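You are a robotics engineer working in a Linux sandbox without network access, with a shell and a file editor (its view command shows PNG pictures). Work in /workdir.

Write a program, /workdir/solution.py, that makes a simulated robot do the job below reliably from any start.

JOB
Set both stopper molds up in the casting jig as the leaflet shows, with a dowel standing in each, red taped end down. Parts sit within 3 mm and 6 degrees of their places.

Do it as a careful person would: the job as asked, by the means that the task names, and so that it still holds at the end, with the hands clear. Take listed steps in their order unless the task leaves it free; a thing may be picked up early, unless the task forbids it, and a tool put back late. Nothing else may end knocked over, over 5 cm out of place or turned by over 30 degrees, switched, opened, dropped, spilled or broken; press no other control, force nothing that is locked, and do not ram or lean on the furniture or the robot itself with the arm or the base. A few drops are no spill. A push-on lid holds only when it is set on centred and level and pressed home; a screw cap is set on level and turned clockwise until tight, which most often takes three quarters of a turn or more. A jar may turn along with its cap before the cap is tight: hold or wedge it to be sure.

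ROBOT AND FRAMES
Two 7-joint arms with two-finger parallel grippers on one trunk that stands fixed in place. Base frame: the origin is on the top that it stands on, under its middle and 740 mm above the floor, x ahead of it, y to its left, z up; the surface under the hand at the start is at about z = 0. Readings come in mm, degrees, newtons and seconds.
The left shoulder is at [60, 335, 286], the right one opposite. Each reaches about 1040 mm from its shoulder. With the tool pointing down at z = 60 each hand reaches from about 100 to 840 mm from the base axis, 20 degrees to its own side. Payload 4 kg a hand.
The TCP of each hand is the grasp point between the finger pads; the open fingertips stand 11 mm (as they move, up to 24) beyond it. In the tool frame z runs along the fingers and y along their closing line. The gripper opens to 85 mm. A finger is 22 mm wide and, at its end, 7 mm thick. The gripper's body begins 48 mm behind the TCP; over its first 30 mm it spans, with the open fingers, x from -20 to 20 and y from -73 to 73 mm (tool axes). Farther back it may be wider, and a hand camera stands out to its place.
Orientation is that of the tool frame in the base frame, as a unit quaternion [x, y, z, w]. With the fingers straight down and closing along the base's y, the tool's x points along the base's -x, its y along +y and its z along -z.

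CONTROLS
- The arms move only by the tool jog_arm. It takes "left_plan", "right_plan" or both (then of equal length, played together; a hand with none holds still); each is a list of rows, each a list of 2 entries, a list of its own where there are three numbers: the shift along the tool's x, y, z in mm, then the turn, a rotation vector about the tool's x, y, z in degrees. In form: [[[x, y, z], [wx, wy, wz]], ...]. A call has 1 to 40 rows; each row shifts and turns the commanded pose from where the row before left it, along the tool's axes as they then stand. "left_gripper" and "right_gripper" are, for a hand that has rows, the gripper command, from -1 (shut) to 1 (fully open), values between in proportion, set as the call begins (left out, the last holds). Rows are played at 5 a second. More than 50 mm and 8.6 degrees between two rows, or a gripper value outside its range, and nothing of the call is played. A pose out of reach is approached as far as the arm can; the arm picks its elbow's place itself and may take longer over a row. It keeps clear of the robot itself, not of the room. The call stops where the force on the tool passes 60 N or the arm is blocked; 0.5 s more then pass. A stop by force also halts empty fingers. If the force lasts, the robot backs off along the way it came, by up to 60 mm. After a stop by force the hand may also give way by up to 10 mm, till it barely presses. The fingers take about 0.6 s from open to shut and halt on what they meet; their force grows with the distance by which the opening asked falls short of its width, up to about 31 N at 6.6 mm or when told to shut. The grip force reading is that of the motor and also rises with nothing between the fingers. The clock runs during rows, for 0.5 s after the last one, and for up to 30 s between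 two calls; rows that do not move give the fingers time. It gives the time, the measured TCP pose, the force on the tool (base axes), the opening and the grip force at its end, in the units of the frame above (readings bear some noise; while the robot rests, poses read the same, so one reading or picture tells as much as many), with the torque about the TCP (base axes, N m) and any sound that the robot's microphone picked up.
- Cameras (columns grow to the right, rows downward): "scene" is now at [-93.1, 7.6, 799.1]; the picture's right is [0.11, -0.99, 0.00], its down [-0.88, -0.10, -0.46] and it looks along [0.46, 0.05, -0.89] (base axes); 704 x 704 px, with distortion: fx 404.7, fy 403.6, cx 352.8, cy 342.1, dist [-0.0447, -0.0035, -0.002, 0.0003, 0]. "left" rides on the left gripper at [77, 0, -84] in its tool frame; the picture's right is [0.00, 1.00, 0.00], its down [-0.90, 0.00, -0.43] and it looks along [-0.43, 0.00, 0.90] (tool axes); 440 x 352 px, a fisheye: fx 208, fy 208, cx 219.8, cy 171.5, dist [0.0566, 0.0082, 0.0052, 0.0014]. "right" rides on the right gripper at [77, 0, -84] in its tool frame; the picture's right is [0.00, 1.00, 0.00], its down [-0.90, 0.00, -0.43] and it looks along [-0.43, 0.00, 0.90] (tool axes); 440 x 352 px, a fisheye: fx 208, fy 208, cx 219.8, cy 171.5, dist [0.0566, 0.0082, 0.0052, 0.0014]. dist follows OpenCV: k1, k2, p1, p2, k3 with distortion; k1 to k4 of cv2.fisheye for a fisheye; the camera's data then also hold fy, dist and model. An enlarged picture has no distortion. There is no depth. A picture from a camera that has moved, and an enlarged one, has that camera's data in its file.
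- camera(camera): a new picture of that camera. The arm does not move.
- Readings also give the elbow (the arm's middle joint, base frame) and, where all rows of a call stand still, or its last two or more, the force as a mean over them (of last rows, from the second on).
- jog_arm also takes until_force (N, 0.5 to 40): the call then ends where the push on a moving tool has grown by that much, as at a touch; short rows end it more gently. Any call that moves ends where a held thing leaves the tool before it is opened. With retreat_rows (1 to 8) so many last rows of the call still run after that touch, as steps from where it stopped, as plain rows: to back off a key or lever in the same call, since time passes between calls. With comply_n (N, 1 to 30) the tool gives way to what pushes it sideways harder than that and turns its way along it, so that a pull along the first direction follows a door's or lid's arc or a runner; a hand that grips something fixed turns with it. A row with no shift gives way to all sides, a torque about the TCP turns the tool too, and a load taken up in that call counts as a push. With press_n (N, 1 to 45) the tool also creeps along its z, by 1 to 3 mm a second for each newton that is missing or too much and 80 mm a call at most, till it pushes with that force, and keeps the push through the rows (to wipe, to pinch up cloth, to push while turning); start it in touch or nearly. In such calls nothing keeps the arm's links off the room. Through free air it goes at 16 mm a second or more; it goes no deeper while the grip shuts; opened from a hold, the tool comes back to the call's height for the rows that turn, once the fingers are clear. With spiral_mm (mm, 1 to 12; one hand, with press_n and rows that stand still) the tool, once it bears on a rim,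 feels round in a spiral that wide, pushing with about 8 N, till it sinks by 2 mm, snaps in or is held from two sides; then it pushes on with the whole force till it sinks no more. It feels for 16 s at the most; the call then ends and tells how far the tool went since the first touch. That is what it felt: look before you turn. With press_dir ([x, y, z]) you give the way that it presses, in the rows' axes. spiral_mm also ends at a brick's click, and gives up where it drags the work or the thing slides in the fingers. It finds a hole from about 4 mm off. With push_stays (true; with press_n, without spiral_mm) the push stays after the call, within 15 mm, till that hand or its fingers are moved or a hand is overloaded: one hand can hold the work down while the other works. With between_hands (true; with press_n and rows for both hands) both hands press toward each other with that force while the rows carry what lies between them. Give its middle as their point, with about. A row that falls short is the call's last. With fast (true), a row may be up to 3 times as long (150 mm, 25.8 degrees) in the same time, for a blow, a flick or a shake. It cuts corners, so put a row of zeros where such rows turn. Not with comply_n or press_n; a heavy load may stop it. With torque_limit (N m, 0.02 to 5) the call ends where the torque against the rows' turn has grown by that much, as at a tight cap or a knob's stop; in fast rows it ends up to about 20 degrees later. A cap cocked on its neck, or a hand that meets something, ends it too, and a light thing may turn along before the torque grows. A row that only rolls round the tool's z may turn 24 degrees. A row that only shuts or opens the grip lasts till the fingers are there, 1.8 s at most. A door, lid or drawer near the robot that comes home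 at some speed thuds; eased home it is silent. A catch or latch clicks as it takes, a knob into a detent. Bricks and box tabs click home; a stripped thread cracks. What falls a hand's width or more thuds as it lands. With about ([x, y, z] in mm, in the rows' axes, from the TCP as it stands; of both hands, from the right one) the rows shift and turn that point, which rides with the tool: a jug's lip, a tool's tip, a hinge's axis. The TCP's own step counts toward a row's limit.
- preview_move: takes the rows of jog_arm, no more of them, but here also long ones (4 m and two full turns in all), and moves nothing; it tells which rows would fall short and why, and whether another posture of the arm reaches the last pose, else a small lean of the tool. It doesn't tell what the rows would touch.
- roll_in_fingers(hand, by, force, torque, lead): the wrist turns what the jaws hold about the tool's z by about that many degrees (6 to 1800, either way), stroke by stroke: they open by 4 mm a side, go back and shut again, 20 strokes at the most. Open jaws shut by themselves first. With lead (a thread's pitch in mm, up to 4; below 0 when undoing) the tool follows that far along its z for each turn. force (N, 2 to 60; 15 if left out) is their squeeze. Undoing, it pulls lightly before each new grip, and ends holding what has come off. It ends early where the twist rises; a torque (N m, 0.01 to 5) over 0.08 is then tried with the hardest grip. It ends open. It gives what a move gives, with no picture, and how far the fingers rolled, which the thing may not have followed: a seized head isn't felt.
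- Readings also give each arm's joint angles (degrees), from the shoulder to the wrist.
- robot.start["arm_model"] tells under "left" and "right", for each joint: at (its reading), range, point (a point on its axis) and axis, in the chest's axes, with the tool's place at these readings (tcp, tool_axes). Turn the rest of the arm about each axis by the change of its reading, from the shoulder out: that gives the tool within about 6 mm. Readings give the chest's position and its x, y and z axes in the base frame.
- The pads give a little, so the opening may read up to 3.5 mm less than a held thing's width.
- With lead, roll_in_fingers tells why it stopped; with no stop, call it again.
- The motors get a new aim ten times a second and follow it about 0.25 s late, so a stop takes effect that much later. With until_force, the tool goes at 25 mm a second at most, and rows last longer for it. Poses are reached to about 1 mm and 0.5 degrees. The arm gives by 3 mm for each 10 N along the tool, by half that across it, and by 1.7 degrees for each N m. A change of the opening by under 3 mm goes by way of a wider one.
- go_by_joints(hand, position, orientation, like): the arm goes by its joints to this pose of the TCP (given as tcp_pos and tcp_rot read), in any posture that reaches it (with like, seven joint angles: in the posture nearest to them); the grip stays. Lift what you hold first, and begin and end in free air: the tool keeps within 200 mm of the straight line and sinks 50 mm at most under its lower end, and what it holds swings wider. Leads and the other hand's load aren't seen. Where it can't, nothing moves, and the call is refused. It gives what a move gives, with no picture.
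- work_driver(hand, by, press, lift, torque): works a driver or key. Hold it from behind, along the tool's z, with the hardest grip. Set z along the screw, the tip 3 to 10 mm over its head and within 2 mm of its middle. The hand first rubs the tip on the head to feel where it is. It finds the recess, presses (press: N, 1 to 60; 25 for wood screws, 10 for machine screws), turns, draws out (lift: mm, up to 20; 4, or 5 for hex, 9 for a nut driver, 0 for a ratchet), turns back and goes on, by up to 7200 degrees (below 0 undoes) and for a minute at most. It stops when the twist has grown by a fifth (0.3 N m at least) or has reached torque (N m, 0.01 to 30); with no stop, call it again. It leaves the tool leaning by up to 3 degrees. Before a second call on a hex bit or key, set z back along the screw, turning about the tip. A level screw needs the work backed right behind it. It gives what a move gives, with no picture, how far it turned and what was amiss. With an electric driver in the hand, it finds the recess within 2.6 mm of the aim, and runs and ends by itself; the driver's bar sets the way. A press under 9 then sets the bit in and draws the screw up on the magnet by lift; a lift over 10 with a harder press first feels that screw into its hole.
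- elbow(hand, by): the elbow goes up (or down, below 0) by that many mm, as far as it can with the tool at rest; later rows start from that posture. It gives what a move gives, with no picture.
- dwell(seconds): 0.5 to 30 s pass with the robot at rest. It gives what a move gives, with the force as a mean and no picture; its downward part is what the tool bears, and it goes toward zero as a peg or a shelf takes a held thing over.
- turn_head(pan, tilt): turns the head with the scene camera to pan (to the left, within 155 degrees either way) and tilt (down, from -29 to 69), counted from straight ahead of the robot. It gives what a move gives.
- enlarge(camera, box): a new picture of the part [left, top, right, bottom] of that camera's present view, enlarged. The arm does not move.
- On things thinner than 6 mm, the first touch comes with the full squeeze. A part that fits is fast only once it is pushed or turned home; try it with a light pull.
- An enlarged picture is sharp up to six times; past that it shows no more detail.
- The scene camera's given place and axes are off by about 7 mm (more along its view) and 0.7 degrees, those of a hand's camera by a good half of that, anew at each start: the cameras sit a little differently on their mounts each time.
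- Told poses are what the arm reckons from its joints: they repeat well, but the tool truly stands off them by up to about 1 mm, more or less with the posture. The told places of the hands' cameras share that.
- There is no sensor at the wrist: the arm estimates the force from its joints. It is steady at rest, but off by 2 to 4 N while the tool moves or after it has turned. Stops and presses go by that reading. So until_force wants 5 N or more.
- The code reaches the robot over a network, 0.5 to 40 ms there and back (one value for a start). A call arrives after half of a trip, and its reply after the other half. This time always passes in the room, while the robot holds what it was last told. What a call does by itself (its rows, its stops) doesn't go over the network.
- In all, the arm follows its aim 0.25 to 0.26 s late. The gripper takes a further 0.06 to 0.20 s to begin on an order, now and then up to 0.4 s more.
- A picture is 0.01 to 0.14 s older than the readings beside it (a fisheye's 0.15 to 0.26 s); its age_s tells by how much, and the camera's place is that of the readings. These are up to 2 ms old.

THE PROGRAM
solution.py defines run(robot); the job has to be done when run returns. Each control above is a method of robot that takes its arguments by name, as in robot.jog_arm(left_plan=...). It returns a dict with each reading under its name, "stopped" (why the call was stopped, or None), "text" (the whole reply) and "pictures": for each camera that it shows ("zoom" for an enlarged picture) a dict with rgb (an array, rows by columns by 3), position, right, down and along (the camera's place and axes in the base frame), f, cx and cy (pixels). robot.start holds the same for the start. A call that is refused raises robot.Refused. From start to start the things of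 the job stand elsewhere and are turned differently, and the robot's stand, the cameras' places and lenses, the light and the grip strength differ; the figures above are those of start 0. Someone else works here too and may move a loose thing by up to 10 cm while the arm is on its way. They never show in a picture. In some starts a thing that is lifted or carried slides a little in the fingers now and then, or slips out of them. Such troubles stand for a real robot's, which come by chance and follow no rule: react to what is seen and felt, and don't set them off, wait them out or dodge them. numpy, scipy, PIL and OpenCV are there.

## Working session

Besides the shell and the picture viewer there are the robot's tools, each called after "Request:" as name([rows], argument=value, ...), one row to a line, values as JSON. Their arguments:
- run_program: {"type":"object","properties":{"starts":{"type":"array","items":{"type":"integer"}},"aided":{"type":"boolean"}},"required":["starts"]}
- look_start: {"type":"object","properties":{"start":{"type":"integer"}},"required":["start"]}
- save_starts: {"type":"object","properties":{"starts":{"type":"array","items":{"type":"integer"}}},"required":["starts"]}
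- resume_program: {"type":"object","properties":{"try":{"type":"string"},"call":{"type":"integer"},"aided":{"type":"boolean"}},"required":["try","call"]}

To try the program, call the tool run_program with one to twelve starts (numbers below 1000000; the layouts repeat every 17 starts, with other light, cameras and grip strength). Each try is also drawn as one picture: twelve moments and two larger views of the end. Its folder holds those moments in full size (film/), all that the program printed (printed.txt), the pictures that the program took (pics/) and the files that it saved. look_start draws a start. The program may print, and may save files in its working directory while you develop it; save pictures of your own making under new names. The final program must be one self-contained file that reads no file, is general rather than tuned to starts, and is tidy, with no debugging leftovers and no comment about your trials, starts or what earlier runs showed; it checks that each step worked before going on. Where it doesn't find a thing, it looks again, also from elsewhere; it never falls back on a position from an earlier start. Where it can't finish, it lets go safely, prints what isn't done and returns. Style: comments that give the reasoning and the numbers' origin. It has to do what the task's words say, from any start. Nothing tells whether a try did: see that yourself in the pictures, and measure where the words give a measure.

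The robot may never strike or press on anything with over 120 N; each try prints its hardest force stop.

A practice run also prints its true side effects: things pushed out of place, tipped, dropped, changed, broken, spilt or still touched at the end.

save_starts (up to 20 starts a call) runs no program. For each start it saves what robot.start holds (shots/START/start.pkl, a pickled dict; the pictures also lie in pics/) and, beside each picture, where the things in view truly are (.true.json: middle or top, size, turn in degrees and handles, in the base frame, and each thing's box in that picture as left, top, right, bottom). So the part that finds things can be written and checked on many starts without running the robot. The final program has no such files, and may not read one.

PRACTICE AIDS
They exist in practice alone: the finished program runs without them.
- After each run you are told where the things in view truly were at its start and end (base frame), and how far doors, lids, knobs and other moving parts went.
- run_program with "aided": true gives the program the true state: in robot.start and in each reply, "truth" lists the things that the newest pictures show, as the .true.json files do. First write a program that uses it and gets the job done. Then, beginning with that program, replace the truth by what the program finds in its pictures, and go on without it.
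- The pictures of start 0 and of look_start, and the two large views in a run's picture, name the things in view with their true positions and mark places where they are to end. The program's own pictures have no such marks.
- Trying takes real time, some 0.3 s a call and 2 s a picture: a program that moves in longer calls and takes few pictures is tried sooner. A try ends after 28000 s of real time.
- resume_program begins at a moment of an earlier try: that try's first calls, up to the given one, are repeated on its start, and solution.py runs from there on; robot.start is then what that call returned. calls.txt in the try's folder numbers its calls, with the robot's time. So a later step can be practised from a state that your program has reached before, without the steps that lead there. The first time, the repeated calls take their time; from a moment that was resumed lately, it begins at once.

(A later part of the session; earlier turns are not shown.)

```bash
cd /workdir && ls src && wc -l src/* && cat src/45_find.py && cat src/70_eyes.py
```

```text
00_head.py
10_geometry.py
20_shape.py
25_kit.py
30_view.py
40_fit.py
45_find.py
50_arm.py
60_world.py
65_plan.py
70_eyes.py
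80_job.py
    35 src/00_head.py
   108 src/10_geometry.py
   142 src/20_shape.py
   108 src/25_kit.py
   124 src/30_view.py
   159 src/40_fit.py
   327 src/45_find.py
   270 src/50_arm.py
   130 src/60_world.py
   333 src/65_plan.py
   235 src/70_eyes.py
   533 src/80_job.py
  2504 total
# ---------------------------------------------------------------------------
# Finding things in pictures.
# ---------------------------------------------------------------------------

DOUBTFUL = 0.3      # the most that a pixel counts for when something else may have given it its colour

# How far a thing may be from where it is thought to be (3 shifts, 3 turns).
LYING_FLAT = (5, 5, 0.7, 0.2, 0.2, 5)
ANYHOW = (3, 3, 2, 2, 2, 3)
# What is left of a camera's error after calibration; the arms are true to about 1 mm.
CAMERA_ERROR = (1, 1, 1, 0.25, 0.25, 0.3)


def colour_evidence(view, colour, others):
    """For each pixel, from 1 (a thing of that colour shows here) to -1 (none can be here)."""
    def showing(colours, margin):
        return grown(view.mask([t for t in others + view.robot if t.shape.colour in colours]), margin)

    evidence = 2 * view.likeness(colour) - 1
    if colour in WOODS:
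        distinct = cv2.GaussianBlur(view.hue_within(*WOODS[colour]).clip(-1, 1), (0, 0), 1.2)
        # A dowel is made of pine, and does not stand out from it.
        on_wood = distinct * (colour != "dowel")
        evidence = np.minimum(evidence, np.where(showing(WOODS, 2), on_wood, distinct.clip(DOUBTFUL)))
    # The leaflets show all the parts' colours.
    evidence = np.where(showing(["paper"], 2), evidence.clip(None, DOUBTFUL), evidence)
    # What lies behind a known thing is not ruled out, only less likely than what can be seen.
    evidence = np.where(showing(COLOURS, 0), evidence.clip(-0.2), evidence)
    taken = [colour, None] + ["dowel"] * (colour in ("red", "walnut"))
    return np.where(showing(taken, 1), -0.1, evidence).astype(np.float32)


def patches(view, shape, mask):
    """The patches in the mask that may be of the shape, the largest first: (pixels, centre, radius)."""
    count, labels, stats, centres = cv2.connectedComponentsWithStats(mask.astype(np.uint8))
    spots = view.at_height(np.nan_to_num(centres), 0)
    areas = stats[:, cv2.CC_STAT_AREA] * (norm(spots - view.eye, axis=1) / view.f) ** 2
    # Most of a thing may be hidden: a third of its smallest face is enough to look into.
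    least = max(np.prod(np.sort(shape.size)[:2]) / 3, 100)
    for k in sorted(range(1, count), key=lambda k: -areas[k]):
        if areas[k] > least and (shape is LEAFLET or WORK_AREA.distance(spots[k]) < 0):
            yield labels == k, centres[k], stats[k, 2:4].max() / 2


@functools.lru_cache(maxsize=None)
def attitudes(shape):
    """Each way of resting at each heading, in steps that move the ends by a third of the width.

    Only a part may have fallen over, and a leaflet faces the robot.
    """
    step = np.clip(np.degrees(0.66 * np.median(shape.size) / shape.size.max()), 2, 9)
    found = []
    for rest in shape.rests if shape in PARTS else shape.rests[:1]:
        same_again = sum(np.allclose((rest @ s)[2, :3], rest[2, :3]) for s in shape.symmetries)
        found += [turn(z=yaw) @ rest for yaw in np.arange(0, 360 / same_again, step)]
    return [T for T in found if shape is not LEAFLET or T[0, 1] > 0.5]


def match_outlines(view, shape, poses, evidence, uv, reach):
    """Slides each pose over what lies within `reach` pixels of uv: (score, thing), the best first.

    Picture and outline are both cast on the table from the camera's place, since there an
    outline keeps its form when the thing is shifted.
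    """
    eye, spot, cell = view.eye, view.at_height(uv, 0), np.median(shape.size) / 14
    pixels_per_cell = cell * view.f / norm(spot - eye)

    def cast(points, z=0.0):
        return eye + (points - eye) * (eye[2] - z) / np.maximum(eye[2] - points[..., 2:], eye[2] / 3)

    def over(point, T):
        return Thing(shape, shift(*cast(point, carry(T, shape.middle)[2])[:2]) @ T)

    half = int(max(np.abs(cast(over(spot, T).points) - spot).max() for T in poses) / cell) + 2
    room = int(reach / pixels_per_cell) + half // 2
    steps = np.arange(-half - room, half + room + 1) * cell
    grid = carry(inverse(view.pose), spot + np.dstack(np.meshgrid(steps, steps, [0])))
    window = sample(cv2.GaussianBlur(evidence, (0, 0), 0.4 * pixels_per_cell), view.pixels(grid))
    window[~view.shows(grid)] = -0.1
    found = []
    for T in poses:
        # Drawn twice as large and then halved, the outline gets soft edges.
        stamp, there = np.zeros((4 * half + 2,) * 2, np.float32), over(spot, T).pose
        for solid in shape.solids:
            outline = 2 * ((cast(carry(there, solid.points)) - spot)[:, :2] / cell + half) + 0.5
            cv2.fillConvexPoly(stamp, cv2.convexHull((outline * 16).astype(np.int32)), 1, shift=4)
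        stamp = cv2.resize(stamp, None, fx=0.5, fy=0.5, interpolation=cv2.INTER_AREA)
        _, score, _, at = cv2.minMaxLoc(cv2.matchTemplate(window, stamp, cv2.TM_CCORR))
        found.append((score, over(spot + cell * np.r_[np.array(at) - room, 0], T)))
    return sorted(found, key=lambda entry: -entry[0])


def mismatch(thing, other):
    """Distance and angle between two poses of one shape, at their least over its symmetries."""
    if isinstance(thing.shape, Rod):
        angle = np.degrees(np.arccos(np.clip(thing.pose[:3, 2] @ other.pose[:3, 2], -1, 1)))
    else:
        angle = min(apart(thing.pose @ s, other.pose)[1] for s in thing.shape.symmetries)
    return norm(thing.middle - other.middle), angle


def aligned(thing, like):
    """Of the poses that are all the same for the thing's shape, the one most like the other thing's."""
    return min((thing.pose @ s for s in thing.shape.symmetries), key=lambda T: apart(T, like.pose)[1])


def near(thing, other, mm, degrees):
    return thing.shape is other.shape and bool(np.all(np.less(mismatch(thing, other), (mm, degrees))))


def guess(view, shape, others):
    """For each patch of the shape's colour that nothing known explains, the poses that might.

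    The patch that the shape fits best comes first.
    """
    evidence = colour_evidence(view, shape.colour, others)
    poses, found = attitudes(shape), []
    unexplained = evidence > 0.5
    # Enough rounds for four parts of one colour, and for a dozen patches that only resemble it.
    for _ in range(16):
        patch, uv, radius = next(patches(view, shape, unexplained), [None] * 3)
        if patch is None:
            break
        best = match_outlines(view, shape, poses[::2], evidence, uv, radius)[0][1]
        # Perspective changes across the picture, so the match is made again round the first find.
        uv = view.pixels(carry(inverse(view.pose), best.middle))
        matches = match_outlines(view, shape, poses, evidence, uv, 0)
        covered = view.mask([matches[0][1]]) > 0
        score = evidence[covered].sum()
        # A mean of 0.2 says that three fifths of the outline are filled with the colour.
        if score < 0.2 * covered.sum() or not unexplained[covered].any():
            unexplained &= ~patch
            continue
        distinct = [matches[0][1]]
        for other_score, thing in matches:
            if other_score > 0.8 * matches[0][0] and all(mismatch(thing, d)[1] > 20 for d in distinct[:10]):
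                distinct.append(thing)
        # Colour just outside the outline speaks for some larger thing.
        spilt = (unexplained & grown(covered, 4) & ~grown(covered, 1)).sum()
        found.append(((score - 2 * spilt) / covered.sum(), distinct[:10]))
        evidence[covered] = evidence[covered].clip(None, 0)
        unexplained &= ~grown(covered, 2)
    return [things for _, things in sorted(found, key=lambda entry: -entry[0])]


def guess_anyhow(views, shape, spot, others):
    """Poses near the spot, leaning any way, in which the shape lies within its colour in all the views.

    Many poses drawn by chance climb uphill, and the worse half is dropped again and again.
    """
    rng = np.random.default_rng(0)
    model = shape.cloud[rng.choice(len(shape.cloud), 90)] - shape.middle
    if shape is DOWEL:
        model = corners([0], [0], np.linspace(0, DOWEL_LENGTH, 60)) - shape.middle
    taped = ((model[:, 2] + shape.middle[2] < TAPE_LENGTH) & (shape is DOWEL)).astype(int)
    sharp = [np.dstack([colour_evidence(view, c, others) for c in (shape.colour, "red")]) for view in views]

    def lookup(maps, points, layer):
        found = []
        for view, evidence in zip(views, maps):
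            local = carry(inverse(view.pose), points)
            u, v = np.moveaxis(view.pixels(local).round().clip(0, view.size - 1).astype(int), -1, 0)
            found.append(np.where(view.shows(local), evidence[v, u, layer], -0.1))
        return np.mean(found, axis=0)

    # Each pose begins with one of its points at a place that has the colour in most views.
    grid = spot * [1, 1, 0] + corners(range(-150, 151, 4), range(-150, 151, 4), range(2, 160, 4))
    votes = lookup(sharp, grid, taped.max())
    if votes.max() < 0.4:
        return []
    seeds, count = grid[votes > 0.7 * votes.max()], 3200
    turns = Rotation.random(count, rng).as_matrix()
    anchors = rng.choice(model[taped == taped.max()], count)
    middles = rng.choice(seeds, count) - np.einsum("nij,nj->ni", turns, anchors)

    # The lines of sight through such places have to pass through the box that holds the shape.
    eyes = np.repeat([view.eye for view in views], 30, axis=0)
    rays = unit(rng.choice(seeds, len(eyes)) - eyes)

    def merit(maps, turns, middles):
        points = middles[:, None] + model @ turns.transpose(0, 2, 1)
        pace = 1 / (rays @ turns + 1e-9)
        midway, half = (middles[:, None] - eyes) @ turns * pace, np.abs(pace) * shape.size / 2
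        missed = ((midway - half).max(2) - (midway + half).min(2)).clip(0, 15) / 15
        sunk = -(points[..., 2].min(1) + 1).clip(None, 0)
        return lookup(maps, points, taped).mean(1) - missed.mean(1) - 0.05 * sunk

    for stride in np.geomspace(7, 1, 6):
        maps = [cv2.GaussianBlur(evidence, (0, 0), 0.5 * stride * view.f / norm(spot - view.eye))
                for view, evidence in zip(views, sharp)]
        merits = merit(maps, turns, middles)
        for _ in range(30):
            steps = rng.normal(size=(2, len(turns), 3)) * stride * rng.random((2, len(turns), 1))
            tried = (turns @ Rotation.from_rotvec(steps[0] * 2 / (shape.size.sum() - shape.size)).as_matrix(),
                     middles + steps[1])
            gain = merit(maps, *tried) - merits
            turns[gain > 0], middles[gain > 0] = tried[0][gain > 0], tried[1][gain > 0]
            merits += gain.clip(0)
        better = np.argsort(-merits)[:len(merits) // 2]
        turns, middles = turns[better], middles[better]
    distinct = []
    for R, middle in zip(turns, middles):
        thing = Thing(shape, pose(middle, R) @ shift(*-shape.middle))
        if not any(near(thing, other, 5, 12) for other in distinct):
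            distinct.append(thing)
    return distinct[:10]


def look_alikes(thing):
    """The thing turned by quarter turns in each way that leaves its outline much the same."""
    shape, found = thing.shape, [thing]
    for R in Rotation.create_group("O").as_matrix():
        other = Thing(shape, thing.pose @ pose(shape.middle, R) @ shift(*-shape.middle))
        if np.all(np.abs(R) @ shape.size < 1.65 * shape.size) and not any(near(other, f, 1, 1) for f in found):
            found.append(other)
    return found[1:]


@dataclass
class Sighting:
    """A thing as fitted to pictures.  In plain view a right fit has a quality and a filling of over
    0.9, and a chance fit a quality of about a third; the three verdicts lie evenly between."""
    thing: Thing
    quality: float      # 0 to 1: how much of its outline lies on edges
    filled: float       # 0 to 1: how much of what should show of it has its colour
    evidence: float
    scene: list         # (view, the thing as that camera sees it, what may hide it)
    mistakable: bool = False    # whether it would look much the same some other way round

    @property
    def merit(self):
        """Evidence alone would favour a wrong pose that shows more edges than the right one."""
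        return max(self.evidence, 0) * self.quality ** 2 * self.filled

    @property
    def likely(self):
        """Enough for a thing that is expected there: seen at a slant, faces mirror other colours."""
        return self.quality > 0.55 and self.filled > 0.6

    @property
    def good(self):
        """Enough to reach for it."""
        return self.quality > 0.68 and self.filled > 0.76

    @property
    def sure(self):
        """Enough for a thing that was not expected there, from one picture alone."""
        return self.quality > 0.8 and self.filled > 0.85 and not self.mistakable


def best_of(sightings):
    return max(sightings, key=lambda sighting: sighting.merit)


def best_three(sightings):
    return sorted(sightings, key=lambda sighting: -sighting.merit)[:3]


def points_in_view(view, thing, others):
    """Those of the points spread over the thing that lie in the picture and behind nothing else."""
    points = carry(thing.pose, thing.shape.cloud)
    points = points[view.shows(carry(inverse(view.pose), points))]
    return points[~hidden(view.eye, points, in_front(view, thing, others), 0.3)]


def shows_most(view, thing, others, share=0.6):
    return len(points_in_view(view, thing, others)) > share * len(thing.shape.cloud)


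def filled(scene):
    """How much of what should show of the thing has its colour, in the view where that is most.

    A dowel that shows no red where its tape should be gets no more than 0.7.
    """
    shares, taped = [], [np.ones(2)]
    for view, thing, others in scene:
        points = points_in_view(view, thing, others)
        u, v = view.pixels(carry(inverse(view.pose), points)).round().astype(int).T
        inner = cv2.erode(view.mask([thing]), None)[v, u] > 0
        shares.append((view.likeness(thing.shape.colour)[v, u][inner] > 0.4).sum() / (inner.sum() + 2))
        if thing.shape is DOWEL:
            tape = np.abs(carry(inverse(thing.pose), points)[:, 2] - TAPE_LENGTH / 2) < TAPE_LENGTH / 2 - 4
            # Next to wood the tape turns orange, but stays 10 degrees redder than the dowel.
            taped.append(view.hue_within(-40, 25)[v, u][inner & tape] > 0)
    return float(min(max(shares), 0.7 + 0.5 * np.concatenate(taped).mean()))


def explained(scene):
    """How much of the edges that show on the thing are edges of its shape."""
    # Twenty pixels are granted beforehand, so that a few stray ones do not decide.
    met = [np.ones(20)]
    for view, thing, others in scene:
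        uv = np.argwhere(view.edges & grown(view.mask([thing]), 2))[:, ::-1]
        eye = view.eye
        uv = uv[~hidden(eye, eye + view.rays(uv) * norm(thing.middle - eye), in_front(view, thing, others), 1)]
        points, _ = visible_samples(view, thing, others, spacing=2)
        drawn = view.pixels(carry(inverse(view.pose) @ thing.pose, points))
        met.append(cKDTree(drawn).query(uv)[0] < 3)
    return np.concatenate(met).mean()


def refine(views, thing, others, spread, reach, anchors=()):
    """Fits the thing to the pictures; spread is how far it may be off, reach how far to look for edges.

    Each camera is a little off in its own way.  Anchors, things whose poses are known and which
    show in the same pictures, take that error out.
    """
    with_errors = len(views) > 1 or len(anchors) > 0
    centre = shift(*thing.middle)

    def scene(x):
        entries = []
        for view, error in zip(views, x[6:].reshape(-1, 6) if with_errors else [np.zeros(6)]):
            E = centre @ nudge(error) @ inverse(centre)
            shown = [Thing(t.shape, E @ t.pose) for t in (thing.moved(x[:6]), *anchors)]
            entries += [(view, t, others + [s for s in shown if s is not t]) for t in shown]
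        return entries

    fit = fit_edges(scene, np.r_[spread, CAMERA_ERROR * len(views) * with_errors], np.geomspace(reach, 0.6, 3))
    own = slice(None, None, 1 + len(anchors))
    fitted = scene(fit.x)[own]
    # A near view has no more say than any other that shows a fair piece of the outline.
    say = 40 / np.maximum(fit.outline[own], 40)
    quality = say @ fit.met[own] / max(say @ fit.outline[own], 20)
    return Sighting(thing.moved(fit.x[:6]), quality, filled(fitted), fit.evidence[own].sum(), fitted)


# ---------------------------------------------------------------------------
# Looking: what the cameras add to what is known.
# ---------------------------------------------------------------------------

def laid_flat(thing):
    """The thing exactly as it would rest on the table, or None if it is over 3 mm or degrees off that."""
    shape, T = thing.shape, thing.pose
    if shape is DOWEL:
        T = T @ turn(z=heading(T[2, :2]))
    for rest in (rest @ s for rest in shape.rests for s in shape.symmetries):
        level = shift(*thing.middle[:2]) @ turn(z=heading((T @ inverse(rest))[:3, 0])) @ rest
        if abs((carry(level, shape.middle) - thing.middle)[2]) < 3 and apart(level, T)[1] < 3:
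            return Thing(shape, level)
    return None


def check(views, thing, others, reach=10):
    """Fits a loose thing anew.  The table, if it lies on it, tells more of its height than a picture."""
    flat = laid_flat(thing)
    seen = refine(views, flat or thing, others, LYING_FLAT if flat else ANYHOW, reach)
    if thing.shape is DOWEL and abs(thing.pose[2, 2]) < 0.95:
        # The fingers have half a millimetre to spare over the table, and have to close level.
        seen.thing.pose = seen.thing.pose @ turn(z=heading(seen.thing.pose[2, :2]))
        seen.thing = laid_flat(seen.thing) or seen.thing
    return seen


def lengthwise(thing, *shifts):
    """The thing shifted along its length: a long part keeps most of its outline so."""
    return [thing.moved(np.r_[mm * thing.length_axis, 0, 0, 0]) for mm in shifts]


def right_way_round(views, sighting, others):
    """Tries the turns of a part that are easily mistaken for each other; the edges within the outline
    tell them apart.  Turns that look the same score within a tenth of each other."""
    rivals = [check(views, t, others, 6) for t in look_alikes(sighting.thing)]
    rivals = [sighting] + [rival for rival in rivals if rival.thing.points[:, 2].min() > -3]
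    scores = np.array([rival.merit * rival.filled * explained(rival.scene) ** 3 for rival in rivals])
    possible = scores >= 0.75 * scores.max()
    chosen = sighting if possible[0] else rivals[np.argmax(scores)]
    chosen.mistakable = possible.sum() > 1
    return chosen


class Eyes:
    """Takes pictures, but moves nothing, and enters what they show on the table."""

    def __init__(self, robot, table):
        self.table = table
        self.head = Camera(robot, "scene", table.arms)

    def kit_box(self):
        """Where in the head's picture the kit is laid out.  It is kept, so that pictures can be compared."""
        return self.head.box(corners((50, 620), span(1080), [0]), 8)

    # ----- Things that rest on the table -----

    def candidates(self, view, shape, most):
        """For the patches most like that shape within the arms' reach: a close picture, and the best fit in it."""
        spread, reach = ((20, 20, 0.1, 0.1, 0.1, 10), 40) if shape is LEAFLET else (LYING_FLAT, 10)
        for poses in guess(view, shape, self.table.things())[:most]:
            if norm(poses[0].middle[:2]) < FULL_REACH:
                close = [view if shape is LEAFLET else view.camera.frame(poses[0].points, margin=20)]
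                yield close, best_of(refine(close, t, self.table.things(), spread, reach) for t in poses)

    def find_fixtures(self, view, shape, wanted):
        """Takes note of up to so many things of that shape, which stay where they are, and gives them."""
        table, found = self.table, []
        for close, seen in self.candidates(view, shape, wanted + 2):
            # On so large a thing the camera's own error shows, so the judging allows for it.
            judged = refine(close, seen.thing, table.things(), (5, 5, 10, 0.7, 0.7, 1), 12)
            log('  candidate', seen, judged)
            if judged.good and table.has_room_for(seen.thing):
                table.fixed.append(seen.thing)
                found.append(seen.thing)
            if len(found) == wanted:
                break
        return found

    def find_leaflets(self, view):
        """Takes note anew of the job's own leaflet, and of those of the workplaces to either side."""
        table = self.table
        table.fixed = [thing for thing in table.fixed if thing.shape not in (LEAFLET, STAND)]
        for found in self.find_fixtures(view, LEAFLET, 3):
            table.fixed.append(Thing(STAND, found.pose))

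    def see_jig(self, camera):
        """A sighting of the jig by which to calibrate the camera, or None."""
        jig = self.table.jig
        view, others = camera.frame(jig.points, margin=45), [t for t in self.table.fixed if t.shape is TRUNK]
        for poses in guess(view, JIG, others)[:1]:
            seen = refine([view], poses[0], others, (5, 5, 6, 0.4, 0.4, 3), 14)
            seen = refine([view], seen.thing, others, (2, 2, 4, 0.3, 0.3, 1), 5)
            log('jig', seen)
            # That much evidence takes most of the jig's outline, not just one corner of it.
            if seen.likely and seen.evidence > 100:
                return view.told, carry(inverse(view.pose) @ aligned(seen.thing, jig), JIG.points)
        return None

    def find_parts(self, view):
        """Looks on the table for all the parts that are missing."""
        table = self.table
        for shape in (shape for shape in PARTS if table.missing(shape) > 0):
            for close, seen in self.candidates(view, shape, table.missing(shape) + 2):
                if seen.likely and seen.evidence > 30:
                    seen = right_way_round(close, check(close, seen.thing, table.things(), 4), table.things())
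                    if seen.sure and table.has_room_for(seen.thing):
                        table.add(seen.thing)
                log('  candidate', seen)
                if not table.missing(shape):
                    break

    def confirm(self, view, part):
        """A sighting of the part about where it is thought to be, or None."""
        rivals = [t for t in lengthwise(part, -20, 20) if abs((t.middle - part.middle)[2]) < 10]
        seen = best_of(check([view], t, self.table.things(part)) for t in [part] + rivals)
        log('  confirm', part, seen)
        return seen if seen.likely and near(seen.thing, part, *UNMOVED) else None

    def review(self, view, parts):
        """Checks on those of the loose parts that the picture should show; in doubt, in a closer one."""
        gone = [part for part in parts if shows_most(view, part, self.table.things(part))
                and not (self.confirm(view, part) or self.confirm(view.camera.frame(part.points, 30), part))]
        for part in gone:
            log('  doubtful', part)
            self.table.lose(part)

    def seems_gone(self, views, part):
        """A part in the jig has its outline hidden by its neighbours, or mirrors their colour; never both."""
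        seen = refine(views, part, self.table.things(part), (1, 1, 1, 1.5, 1.5, 1), 5)
        log('  placed', seen, mismatch(seen.thing, part))
        return seen.quality + seen.filled < 1.1 or seen.evidence < 10

    def recover(self, view):
        """Looks for missing parts where they were last, and for dowels in their rack."""
        table = self.table
        racked = [Thing(DOWEL, table.rack.pose @ hole) for hole in RACK_HOLES if table.rack]
        for part in table.lost + racked:
            others = table.things()
            if table.missing(part.shape) > 0 and table.has_room_for(part) and shows_most(view, part, others, 0.3):
                close = view.camera.frame(part.points, 25)
                seen = self.confirm(close, part)
                seen = seen and right_way_round([close], seen, others)
                if seen and seen.good and not seen.mistakable:
                    table.add(seen.thing)

    def look_at(self, arm, part):
        """A close look from the hand at a part that lies about."""
        views, others = [arm.camera.frame(part.points, margin=12)], self.table.things(part)
        return right_way_round(views, check(views, part, others), others)

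    def traces(self, view, shape, earlier=None):
        """The spots where a shape's colour shows unexplained; with an earlier view, those that changed since."""
        evidence = colour_evidence(view, shape.colour, self.table.things())
        mask = evidence > 0.5
        if earlier:
            # Grain, once blurred, stays below a third of this.
            changed = norm(cv2.GaussianBlur(view.rgb - earlier.rgb, (0, 0), 1), axis=2) > 15
            mask = (evidence > 0.6 * DOUBTFUL) & changed
        mask = ndimage.binary_opening(mask, np.ones((2, 2)))
        return [view.at_height(uv, 20) for _, uv, _ in patches(view, shape, mask)]

    def find_anyhow(self, views, shape, spot):
        """Looks near the spot for a part that may lie or lean any way, in views from several sides."""
        table, others = self.table, self.table.things()
        guesses = [t for t in table.lost + [table.place(step) for step in STEPS] if t.shape is shape]
        for view in views[1:]:
            guesses += [t for poses in guess(view, shape, others)[:2] for t in poses]
        sightings = [check(views, t, others) for t in guesses if norm(t.middle - spot) < 200 and table.has_room_for(t)]
        for thing in guess_anyhow(views, shape, spot, others):
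            thing = refine(views, thing, others, (3, 3, 3, 9, 9, 9), 8).thing
            sightings.append(check(views, thing, others, 5))
        if sightings:
            # The outline of a long part tells little of how it is rolled about its length.
            lead = best_of(sightings).thing
            for roll in range(15, 180, 15) if shape in (BAR, UPRIGHT, COLLAR) else ():
                rolled = lead.moved(np.r_[0, 0, 0, roll * lead.length_axis])
                sightings.append(check(views, refine(views, rolled, others, (4, 4, 4, 5, 5, 5), 8).thing, others, 5))
            best = best_of(right_way_round(views, seen, others) for seen in best_three(sightings))
            best = check(views, best.thing, others, 4)
            log('  anyhow', best)
            if best.good and table.has_room_for(best.thing):
                table.add(best.thing)

    # ----- Parts at the jig -----

    def jig_views(self, arm, part, place):
        """The hand's and the head's pictures of a part and its place, their anchors and all else."""
        table = self.table
        anchors = [table.jig] + [t for t in table.placed.values() if t.shape is BAR and part.shape is DOWEL]
        views = [camera.frame(np.r_[part.points, place.points], margin=16) for camera in (arm.camera, self.head)]
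        return views, anchors, table.things(part, *anchors)

    def in_hand(self, arm, part, place):
        """Where a held part is.  It may have slid or tipped between the pads, so the fit sets out
        from poses all over that range, which lie closer together than it reaches."""
        views, anchors, others = self.jig_views(arm, part, place)
        # It tips about the middle of what the pads hold, some 10 mm beyond the TCP.
        pads = arm.tcp @ shift(z=10)

        def fit(thing):
            return refine(views, thing, others, (2, 2, 2, 1.5, 1.5, 1.5), 4, anchors)

        def best_from(tips, downs, along):
            slides = [shift(z=-down) @ pads @ shift(x) @ turn(y=tip) @ inverse(pads)
                      for down in downs for x in (0, -8, 8) for tip in tips]
            rough = [refine(views[:1], Thing(part.shape, S @ part.pose), others + anchors, (3, 3, 3, 2, 2, 2), 7)
                     for S in slides]
            best = best_of(fit(s.thing) for s in best_three(rough))
            # The hand's own view may not show the part's ends.
            shifts = [s * mm for mm in np.arange(8, along + 1, 8) for s in SIDES]
            return best_of([best] + [fit(t) for t in lengthwise(best.thing, *shifts)])

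        def rather(slid):
            # A poor view allows many poses, and most often the part has not slid.
            return slid if slid.merit > 1.15 * seen.merit else seen

        seen = fit(part)
        seen = rather(best_from((0, -7, 7), (0, -8, 8, 16), 16))
        if not (seen.sure and near(seen.thing, part, 4, 4)):
            seen = rather(best_from(range(-63, 64, 9), (0, 11, 22, 33, 44), 0.4 * part.shape.size.max()))
        return seen

    def in_place(self, arm, place):
        """Looks whether a part sits at that place, and takes note of it if so."""
        views, anchors, others = self.jig_views(arm, place, place)
        # Standing on the rim instead, it would show many of the same edges.
        seen = best_of(refine(views, place.moved([0, 0, z, 0, 0, 0]), others, (2, 2, 2, 2, 2, 2), 5, anchors)
                       for z in (0, 7, 14))
        log('in place?', seen, mismatch(seen.thing, place))
        if seen.likely and near(seen.thing, place, *AT_ITS_PLACE):
            self.table.add(seen.thing)
```

```bash
cd /workdir && cat exp/t_any.py && cat build.sh
```

```text
# usage: t_any.py rundir:n ... replays find_anyhow (n = last view); or 'all'
exec(open('/workdir/exp/sim.py').read())
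import re,os
def replay(r,n):
    d=rundir(r);ns=sorted(k for k in (int(f.split('/v')[-1][:-4]) for f in glob.glob(d+'/v*.pkl')) if k<=n)
    views=[]
    for k in ns[::-1]:
        views.insert(0,loadv(r,k))
        if views[0].camera.name=='scene': break
    m=[m for m in (re.match(r'\d+s #(\d+) > inspect ([a-z ]+) \[(\S+) (\S+) (\S+)\]',l) for l in open(d+'/log.txt')) if m and int(m[1])<k][-1]
    job=job_at(r,n);t0=time.time();c=len(job.table.things());print(r,n,end=' ')
    job.eyes.find_anyhow(views,BYNAME[m[2]],np.array([float(m[k]) for k in(3,4,5)]));print('   added',len(job.table.things())-c,f'{time.time()-t0:.0f}s',flush=True)
    return job,views
for a in sys.argv[1:]: r,n=a.split(':');replay(r,int(n))
#!/bin/bash
# usage: build.sh [extra files...]; without extras the log lines are stripped
cd /workdir
if [ $# -eq 0 ]; then cat src/[0-9]*.py | grep -v -E '^\s*log\(' > solution.py; else cat src/[0-9]*.py "$@" > solution.py; fi
python -c "import ast;ast.parse(open('solution.py').read())"
```

```bash
cd /workdir && cat src/00_head.py src/10_geometry.py src/20_shape.py src/25_kit.py
```

```text
"""Sets two stopper molds up in the casting jig.

The leaflet's order is: both rear mold halves, both front halves, the collar, both uprights, the
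bridge bar, and both dowels with their taped ends down.

The parts have about a millimetre of play, and the cameras' told places are off by several.  So
the cameras are first calibrated on the jig, and things are measured by fitting their known edges
to enlarged pictures.  For each step one hand then

  - looks at the part on its way in, takes it, and checks the width between its fingers,
  - measures the part against the jig just above its place, since it may have slid in the fingers,
  - lowers it by touch, lets go only once it is at full depth, and looks whether it sits right.

A part that was moved or has fallen is looked for with the head, then with the hands from several
sides; where it lies awkwardly it is set down anew, or drawn into the open, first.  In the end the
arms go aside and the head checks on all parts.

The file goes from the general to the particular: geometry, shapes, pictures, the robot, what is
known of the table, plans, looking, and last the job itself with run().
"""
import collections
import contextlib
import functools
import itertools
from dataclasses import dataclass

import cv2
import numpy as np
from numpy.linalg import norm
from scipy import ndimage
from scipy.optimize import least_squares
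from scipy.spatial import ConvexHull, cKDTree
from scipy.spatial.transform import Rotation


# ---------------------------------------------------------------------------
# Geometry.  Poses are 4x4 matrices; lengths are in mm and angles in degrees.
# ---------------------------------------------------------------------------

def pose(position=(0, 0, 0), rotation=np.eye(3)):
    T = np.eye(4)
    T[:3, :3], T[:3, 3] = rotation, position
    return T


def shift(x=0.0, y=0.0, z=0.0):
    return pose((x, y, z))


def turn(x=0.0, y=0.0, z=0.0):
    """The turn given by a rotation vector."""
    return pose(rotation=cv2.Rodrigues(np.radians([x, y, z]))[0])


def nudge(v):
    """The pose made of the shift v[:3] and the turn v[3:]."""
    return shift(*v[:3]) @ turn(*v[3:6])


def inverse(T):
    return pose(-T[:3, :3].T @ T[:3, 3], T[:3, :3].T)


def carry(T, points):
    """Points given in the frame T, in the frame in which T is given."""
    return np.asarray(points, float) @ T[:3, :3].T + T[:3, 3]


def rotvec(T):
    return Rotation.from_matrix(T[:3, :3]).as_rotvec(degrees=True)


def moved(T, v):
    """T shifted by v[:3] and turned by v[3:] about its own origin, both in the outer axes."""
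    return pose(T[:3, 3] + v[:3], turn(*v[3:6])[:3, :3] @ T[:3, :3])


def difference(A, B):
    """The v for which moved(B, v) is A."""
    return np.r_[A[:3, 3] - B[:3, 3], rotvec(A @ inverse(B))]


def apart(A, B):
    """Distance and angle between two poses."""
    v = difference(A, B)
    return norm(v[:3]), norm(v[3:])


def between(poses, mm=25.0, degrees=8.0):
    """The poses after the first, with so many between them that no step is larger than that."""
    found = []
    for begin, goal in zip(poses, poses[1:]):
        way = difference(goal, begin)
        count = int(max(norm(way[:3]) / mm, norm(way[3:]) / degrees)) + 1
        found += [moved(begin, way * k / count) for k in range(1, count + 1)]
    return found


def unit(v):
    return v / np.maximum(norm(v, axis=-1, keepdims=True), 1e-9)


def heading(v):
    """The vector's direction as seen from above."""
    return np.degrees(np.arctan2(v[1], v[0]))


def wrap(angle):
    return (angle + 180) % 360 - 180


def corners(xs, ys, zs):
    """All points that can be made of these coordinates: the corners of a box, or a grid."""
    return np.array(list(itertools.product(xs, ys, zs)), float)


class Solid:
    """A convex body, given by its corner points."""

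    def __init__(self, points):
        self.points = np.asarray(points, float)
        planes = np.unique(ConvexHull(self.points).equations.round(5), axis=0)
        self.normals, self.offsets = planes[:, :3], planes[:, 3]

    def distance(self, points):
        """How far points lie outside (below 0: inside); near a corner it errs on the short side."""
        return (points @ self.normals.T + self.offsets).max(-1)

    def hides(self, points, eye, grow):
        """Whether the body, grown by so much, stands between each point and the eye."""
        outside = points @ self.normals.T + self.offsets - grow
        rate = (eye - points) @ self.normals.T
        rate[np.abs(rate) < 1e-9] = 1e-9
        crossing = -outside / rate
        enters = np.where(rate < 0, crossing, 0).max(1).clip(0)
        leaves = np.where(rate > 0, crossing, 1).min(1).clip(None, 1)
        return enters < leaves


def block(xs, ys, zs):
    return Solid(corners(xs, ys, zs))


# ---------------------------------------------------------------------------
# The shapes of the kit.  Each has its origin in the middle of its underside,
# x along its length and z up.
# ---------------------------------------------------------------------------

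class Shape:
    """Convex solids for hiding and touching, and the edges that a camera can see."""

    def __init__(self, name, colour, solids, edges, alike=()):
        self.name, self.colour, self.solids = name, colour, solids
        self.edges = np.array(edges, float)
        self.points = np.vstack([s.points for s in solids])
        self.size = np.ptp(self.points, axis=0)
        self.middle = self.points.min(0) + self.size / 2
        # The turns about its middle after which the shape is the same as before.
        self.symmetries = [np.eye(4)] + [shift(*self.middle) @ turn(*v) @ shift(*-self.middle)
                                         for v in alike]

    def edges_seen_from(self, eye):
        return self.edges

    def solids_seen_from(self, eye):
        """A hand's camera does not see its own housing."""
        return [s for s in self.solids if s.distance(eye) > 8]

    def hides(self, points, eye, grow):
        return np.any([s.hides(points, eye, grow) for s in self.solids_seen_from(eye)], axis=0)

    def cloud(self):
        """Points at most 5 mm apart all over the shape, for checks of clearance."""
        found = []
        for solid in self.solids:
            spans = zip(solid.points.min(0), solid.points.max(0))
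            grid = corners(*[np.linspace(a, b, int((b - a) / 5) + 2) for a, b in spans])
            depth = solid.distance(grid)
            found += [grid[(depth < 0.1) & (depth > -3)], solid.points]
        found = np.vstack(found)
        return found[np.unique((found / 2.5).round(), axis=0, return_index=True)[1]]

    def rests(self):
        """The different ways in which it can lie on a level top, with its middle over the origin.

        The first is the right way up.  Nothing stays standing that is over 7 times as high as wide.
        """
        found = []
        for v in ((0, 0), (90, 0), (-90, 0), (0, 90), (0, -90), (180, 0)):
            size = np.abs(carry(turn(*v), self.size))
            known = [(other @ s)[2, :3] for other in found for s in self.symmetries]
            if size[2] < 7 * size[:2].min() and not any(np.allclose(turn(*v)[2, :3], k) for k in known):
                found.append(shift(z=size[2] / 2) @ turn(*v) @ shift(*-self.middle))
        return found


class Rod(Shape):
    """A round shape: its two long edges lie where the line of sight grazes it."""

    def cloud(self):
        return np.vstack([arc(self.size[0] / 2, z, angles=range(0, 360, 60))
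                          for z in np.arange(0, self.size[2] + 1, 5)])

    def edges_seen_from(self, eye):
        radius = self.size[0] / 2
        graze = np.arccos(min(1, radius / norm(eye[:2])))
        angles = np.arctan2(eye[1], eye[0]) + np.array([-graze, graze])
        sides = [corners([radius * np.cos(a)], [radius * np.sin(a)], [0, self.size[2]]) for a in angles]
        return np.concatenate([self.edges, sides])


@dataclass(eq=False)
class Thing:
    """A shape at a pose in the base frame."""
    shape: Shape
    pose: np.ndarray

    @property
    def middle(self):
        return carry(self.pose, self.shape.middle)

    @property
    def points(self):
        return carry(self.pose, self.shape.points)

    @property
    def length_axis(self):
        return self.pose[:3, np.argmax(self.shape.size)]

    def moved(self, v):
        """Shifted by v[:3], and turned by v[3:] about its middle."""
        return Thing(self.shape, moved(self.pose @ shift(*self.shape.middle), v) @ shift(*-self.shape.middle))


def ring(xs, ys, z):
    """The corners of a level rectangle, in their order round it."""
    return np.array([[xs[0], ys[0], z], [xs[1], ys[0], z], [xs[1], ys[1], z], [xs[0], ys[1], z]], float)


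def span(width, middle=0.0):
    return middle - width / 2, middle + width / 2


def arc(radius, z, x=0.0, y=0.0, angles=range(0, 360, 20)):
    """Points on a level circle."""
    a = np.radians(angles)
    return np.c_[x + radius * np.cos(a), y + radius * np.sin(a), np.full(len(a), z)]


def chain(points):
    return list(zip(points[:-1], points[1:]))


def loop(points):
    return list(zip(points, np.roll(points, -1, axis=0)))


def tube(*rings):
    """The edges round each ring and from each ring to the next."""
    return [e for r in rings for e in loop(r)] + [e for a, b in chain(rings) for e in zip(a, b)]


def plate(name, colour, size, recesses, bores=(), alike=()):
    """A block with a row of recesses (x, y, length, width, floor height) and bores (x, y, diameter)."""
    xs, ys, zs = span(size[0]), span(size[1]), (0, size[2])
    edges = tube(*[ring(xs, ys, z) for z in zs])
    solids, begin = [], xs[0]
    for x, y, length, width, floor in sorted(recesses):
        along, across = span(length, x), span(width, y)
        edges += tube(ring(along, across, floor), ring(along, across, size[2]))
        solids.append(block((begin, along[0]), ys, zs))
        # The side walls reach 1 mm into their neighbours, so that no sight passes between them.
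        wide = span(length + 2, x)
        solids += [block(wide, (ys[0], across[0]), zs), block(wide, (across[1], ys[1]), zs)]
        if floor:
            solids.append(block(wide, ys, (0, floor)))
        begin = along[1]
    solids.append(block((begin, xs[1]), ys, zs))
    edges += [e for x, y, diameter in bores for z in zs for e in loop(arc(diameter / 2, z, x, y))]
    return Shape(name, colour, solids, edges, alike)


# All sizes below were measured in enlarged pictures of the kit, to about 0.2 mm.
MOLD_X, UPRIGHT_X = 48.0, 118.0         # from the jig's middle to a pocket, and to a slot
JIG_TOP, JIG_FLOOR = 24.0, 10.0         # heights of its face, and of the floor of pockets and slots
HALF_TOP, HALF_FLOOR = 46.0, 12.0       # heights of a mold half, and of the floor of its hollow
SHOULDER, TENON_TOP = 100.0, 124.0      # heights on an upright
BAR_HEIGHT = 20.0
DOWEL_LENGTH, TAPE_LENGTH = 170.0, 55.0
SIDES = (-1, 1)
HALF_TURNS = ((0, 0, 180), (180, 0, 0), (0, 180, 0))


def mold_half():
    """A block with chamfers round its top and underside, and half a cone cut out of its +y face."""
    foot, neck = (ring(span(49.8), span(21.8), z) for z in (1, HALF_TOP - 2))
    sole, top = ring(span(47), span(19), 0), ring(span(46), span(18), HALF_TOP)
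    mouth = arc(17.8, HALF_TOP, y=11, angles=np.linspace(186.5, 353.5, 13))
    floor = arc(13.5, HALF_FLOOR, y=10.9, angles=np.linspace(180, 360, 13))
    lips = arc(17.5, HALF_TOP - 2, y=10.9, angles=[180, 360])
    round_back = [3, 0, 1, 2]
    edges = (tube(sole, foot) + list(zip(foot, neck)) + list(zip(neck, top)) + loop(floor)
             + chain(np.r_[floor[:1], lips[:1], neck[round_back], lips[1:], floor[-1:]])
             + loop(np.r_[top[round_back], mouth[::-1]]))
    # The wall is cut into convex wedges, each from a piece of the cone to the nearest corners.
    wedges = (([0, 2], [3, 0]), ([2, 4], [0]), ([4, 6], [0]), ([6], [0, 1]),
              ([6, 8], [1]), ([8, 10], [1]), ([10, 12], [1, 2]))
    solids = [Solid(np.r_[mouth[a], floor[a], foot[c], neck[c], top[c]]) for a, c in wedges]
    base = Solid(np.r_[sole, foot, ring(span(49.8), span(21.8), HALF_FLOOR)])
    return Shape("mold half", "purple", solids + [base], edges)


def upright():
    """A post with a square tenon; both ends are chamfered."""
    body = [ring(span(27), span(17), 0)] + [ring(span(29.9), span(19.9), z) for z in (1, SHOULDER)]
    tenon = [ring(span(w), span(w), z) for w, z in ((14, SHOULDER), (14, TENON_TOP - 2), (10, TENON_TOP))]
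    return Shape("upright", "oak", [Solid(np.vstack(body)), Solid(np.vstack(tenon))],
                 tube(*body) + tube(*tenon), HALF_TURNS[:1])


def dowel():
    """The taped end is at z = 0.  Both ends have a 1 mm chamfer."""
    rings = [arc(3, 0), arc(4, 1), arc(4, DOWEL_LENGTH - 1), arc(3, DOWEL_LENGTH)]
    edges = [e for r in rings + [arc(4, TAPE_LENGTH)] for e in loop(r)]
    return Rod("dowel", "dowel", [Solid(np.vstack(rings))], edges, [(0, 0, a) for a in range(30, 360, 30)])


def leaflet():
    """A 420 x 300 mm sheet that leans at 60 degrees; the origin is under its lower edge."""
    sheet = carry(shift(z=3) @ turn(x=60), ring(span(420), (0, 300), 0))
    return Shape("leaflet", "paper", [Solid(np.r_[sheet, sheet + [0, 10, -3]])], loop(sheet))


HALF, UPRIGHT, DOWEL, LEAFLET = mold_half(), upright(), dowel(), leaflet()
# A leaflet stands on a thin foot and a narrower prop, so a part may fall into the niche on either side.
STAND = Shape("leaflet stand", "card", [block(span(420), (-3, 192), (0, 3)), Solid(
    np.r_[ring(span(252), (20, 180), 0), corners(span(252), [120], [210])])], [])
JIG = plate("jig", "pine", (299.8, 99.8, JIG_TOP),
            [(s * x, 0, length, width, JIG_FLOOR) for s in SIDES
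             for x, length, width in ((MOLD_X, 51.1, 45.1), (UPRIGHT_X, 30.9, 20.9))], alike=HALF_TURNS[:1])
RACK = plate("dowel rack", "pine", (149.9, 89.9, 26), [(s * 40, 22, 31.5, 21.5, 4) for s in SIDES])
RACK_HOLES = [shift(s * 40, -25, 4) for s in SIDES]      # the floors of its two bores
COLLAR = plate("collar", "blue", (155.8, 53.8, 20), [(s * MOLD_X, 0, 51.2, 45.2, 0) for s in SIDES],
               alike=HALF_TURNS)
BAR = plate("bridge bar", "walnut", (275.8, 31.8, BAR_HEIGHT),
            [(s * UPRIGHT_X, 0, 15.5, 15.5, 0) for s in SIDES],
            bores=[(s * MOLD_X, 0, 9.4) for s in SIDES], alike=HALF_TURNS)
# They are looked for in this order, the plainest colours first: what is known cannot be mistaken.
PARTS = [COLLAR, HALF, BAR, UPRIGHT, DOWEL]


def post(radius, heights, x=0.0, y=0.0):
    return Solid(np.vstack([arc(radius, z, x, y, range(0, 360, 30)) for z in heights]))


def fingertip(gap):
    """How far beyond the TCP the fingers end: they swing on 57 mm links, from 11 (open) to 24."""
    return np.sqrt(57.0 ** 2 - (gap / 2 - 6) ** 2) - 33


@functools.lru_cache(maxsize=None)
def hand(gap):
    """The gripper and wrist in the tool frame, measured in pictures of them from two sides."""
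    y, z = gap / 2, fingertip(gap)
    solids = []
    for s in SIDES:
        links = [(x * width, s * b, c) for x in SIDES for width, b, c in (
            (20, y + 1, z - 39), (20, y + 15, z - 39), (14, y + 31, z - 44), (14, y + 31, z - 53),
            (14, 68, -82), (14, 68, -98), (20, 5, -85))]
        pad = block(span(22), (s * y, s * (y + 7)), (z - 38, z))
        backing = block(span(16), (s * (y + 6), s * (y + 14.5)), (z - 40, z - 6))
        solids += [pad, backing, Solid(links)]
    palm = Solid(np.r_[ring(span(40), span(40), -46), ring(span(40), span(84), -78), ring(span(76), span(84), -112)])
    wrist = [post(47, (-355, -110)), block((-54, -30), span(36), (-122, -84))]
    camera = [block((30, 100), span(36), (-118, -74)), block((30, 82), span(94), (-175, -126))]
    return Shape("hand", None, solids + [palm] + wrist + camera, [])


# The robot's own fixed parts: the foot, bracket and pole of the head, and the arms' bases.
TRUNK = Shape("trunk", None, [post(49, (0, 65)), block((-60, 77), span(62), (60, 116)),
                              Solid(np.r_[arc(22, 110, x=-5), arc(22, 720, x=-125)])], [])
ARM_BASE = Shape("arm base", None, [post(52, (0, 200)), post(85, (200, 345))], [])
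# Round the jig, which is screwed to the table: the wall behind the table's edge, 410 mm off, and the
# next workplace to either side, where the head makes out little and a leaflet is the tallest thing.
SURROUNDINGS = [Shape("wall", None, [block(span(3000), (410, 900), (-100, 1200))], [])] + [
    Shape("next workplace", None, [block((s * 640, s * 1640), (-250, 500), (0, 280))], []) for s in SIDES]
# The part of the table that the hands reach, and a little more.
WORK_AREA = block((-100, 750), span(1300), span(10))
```

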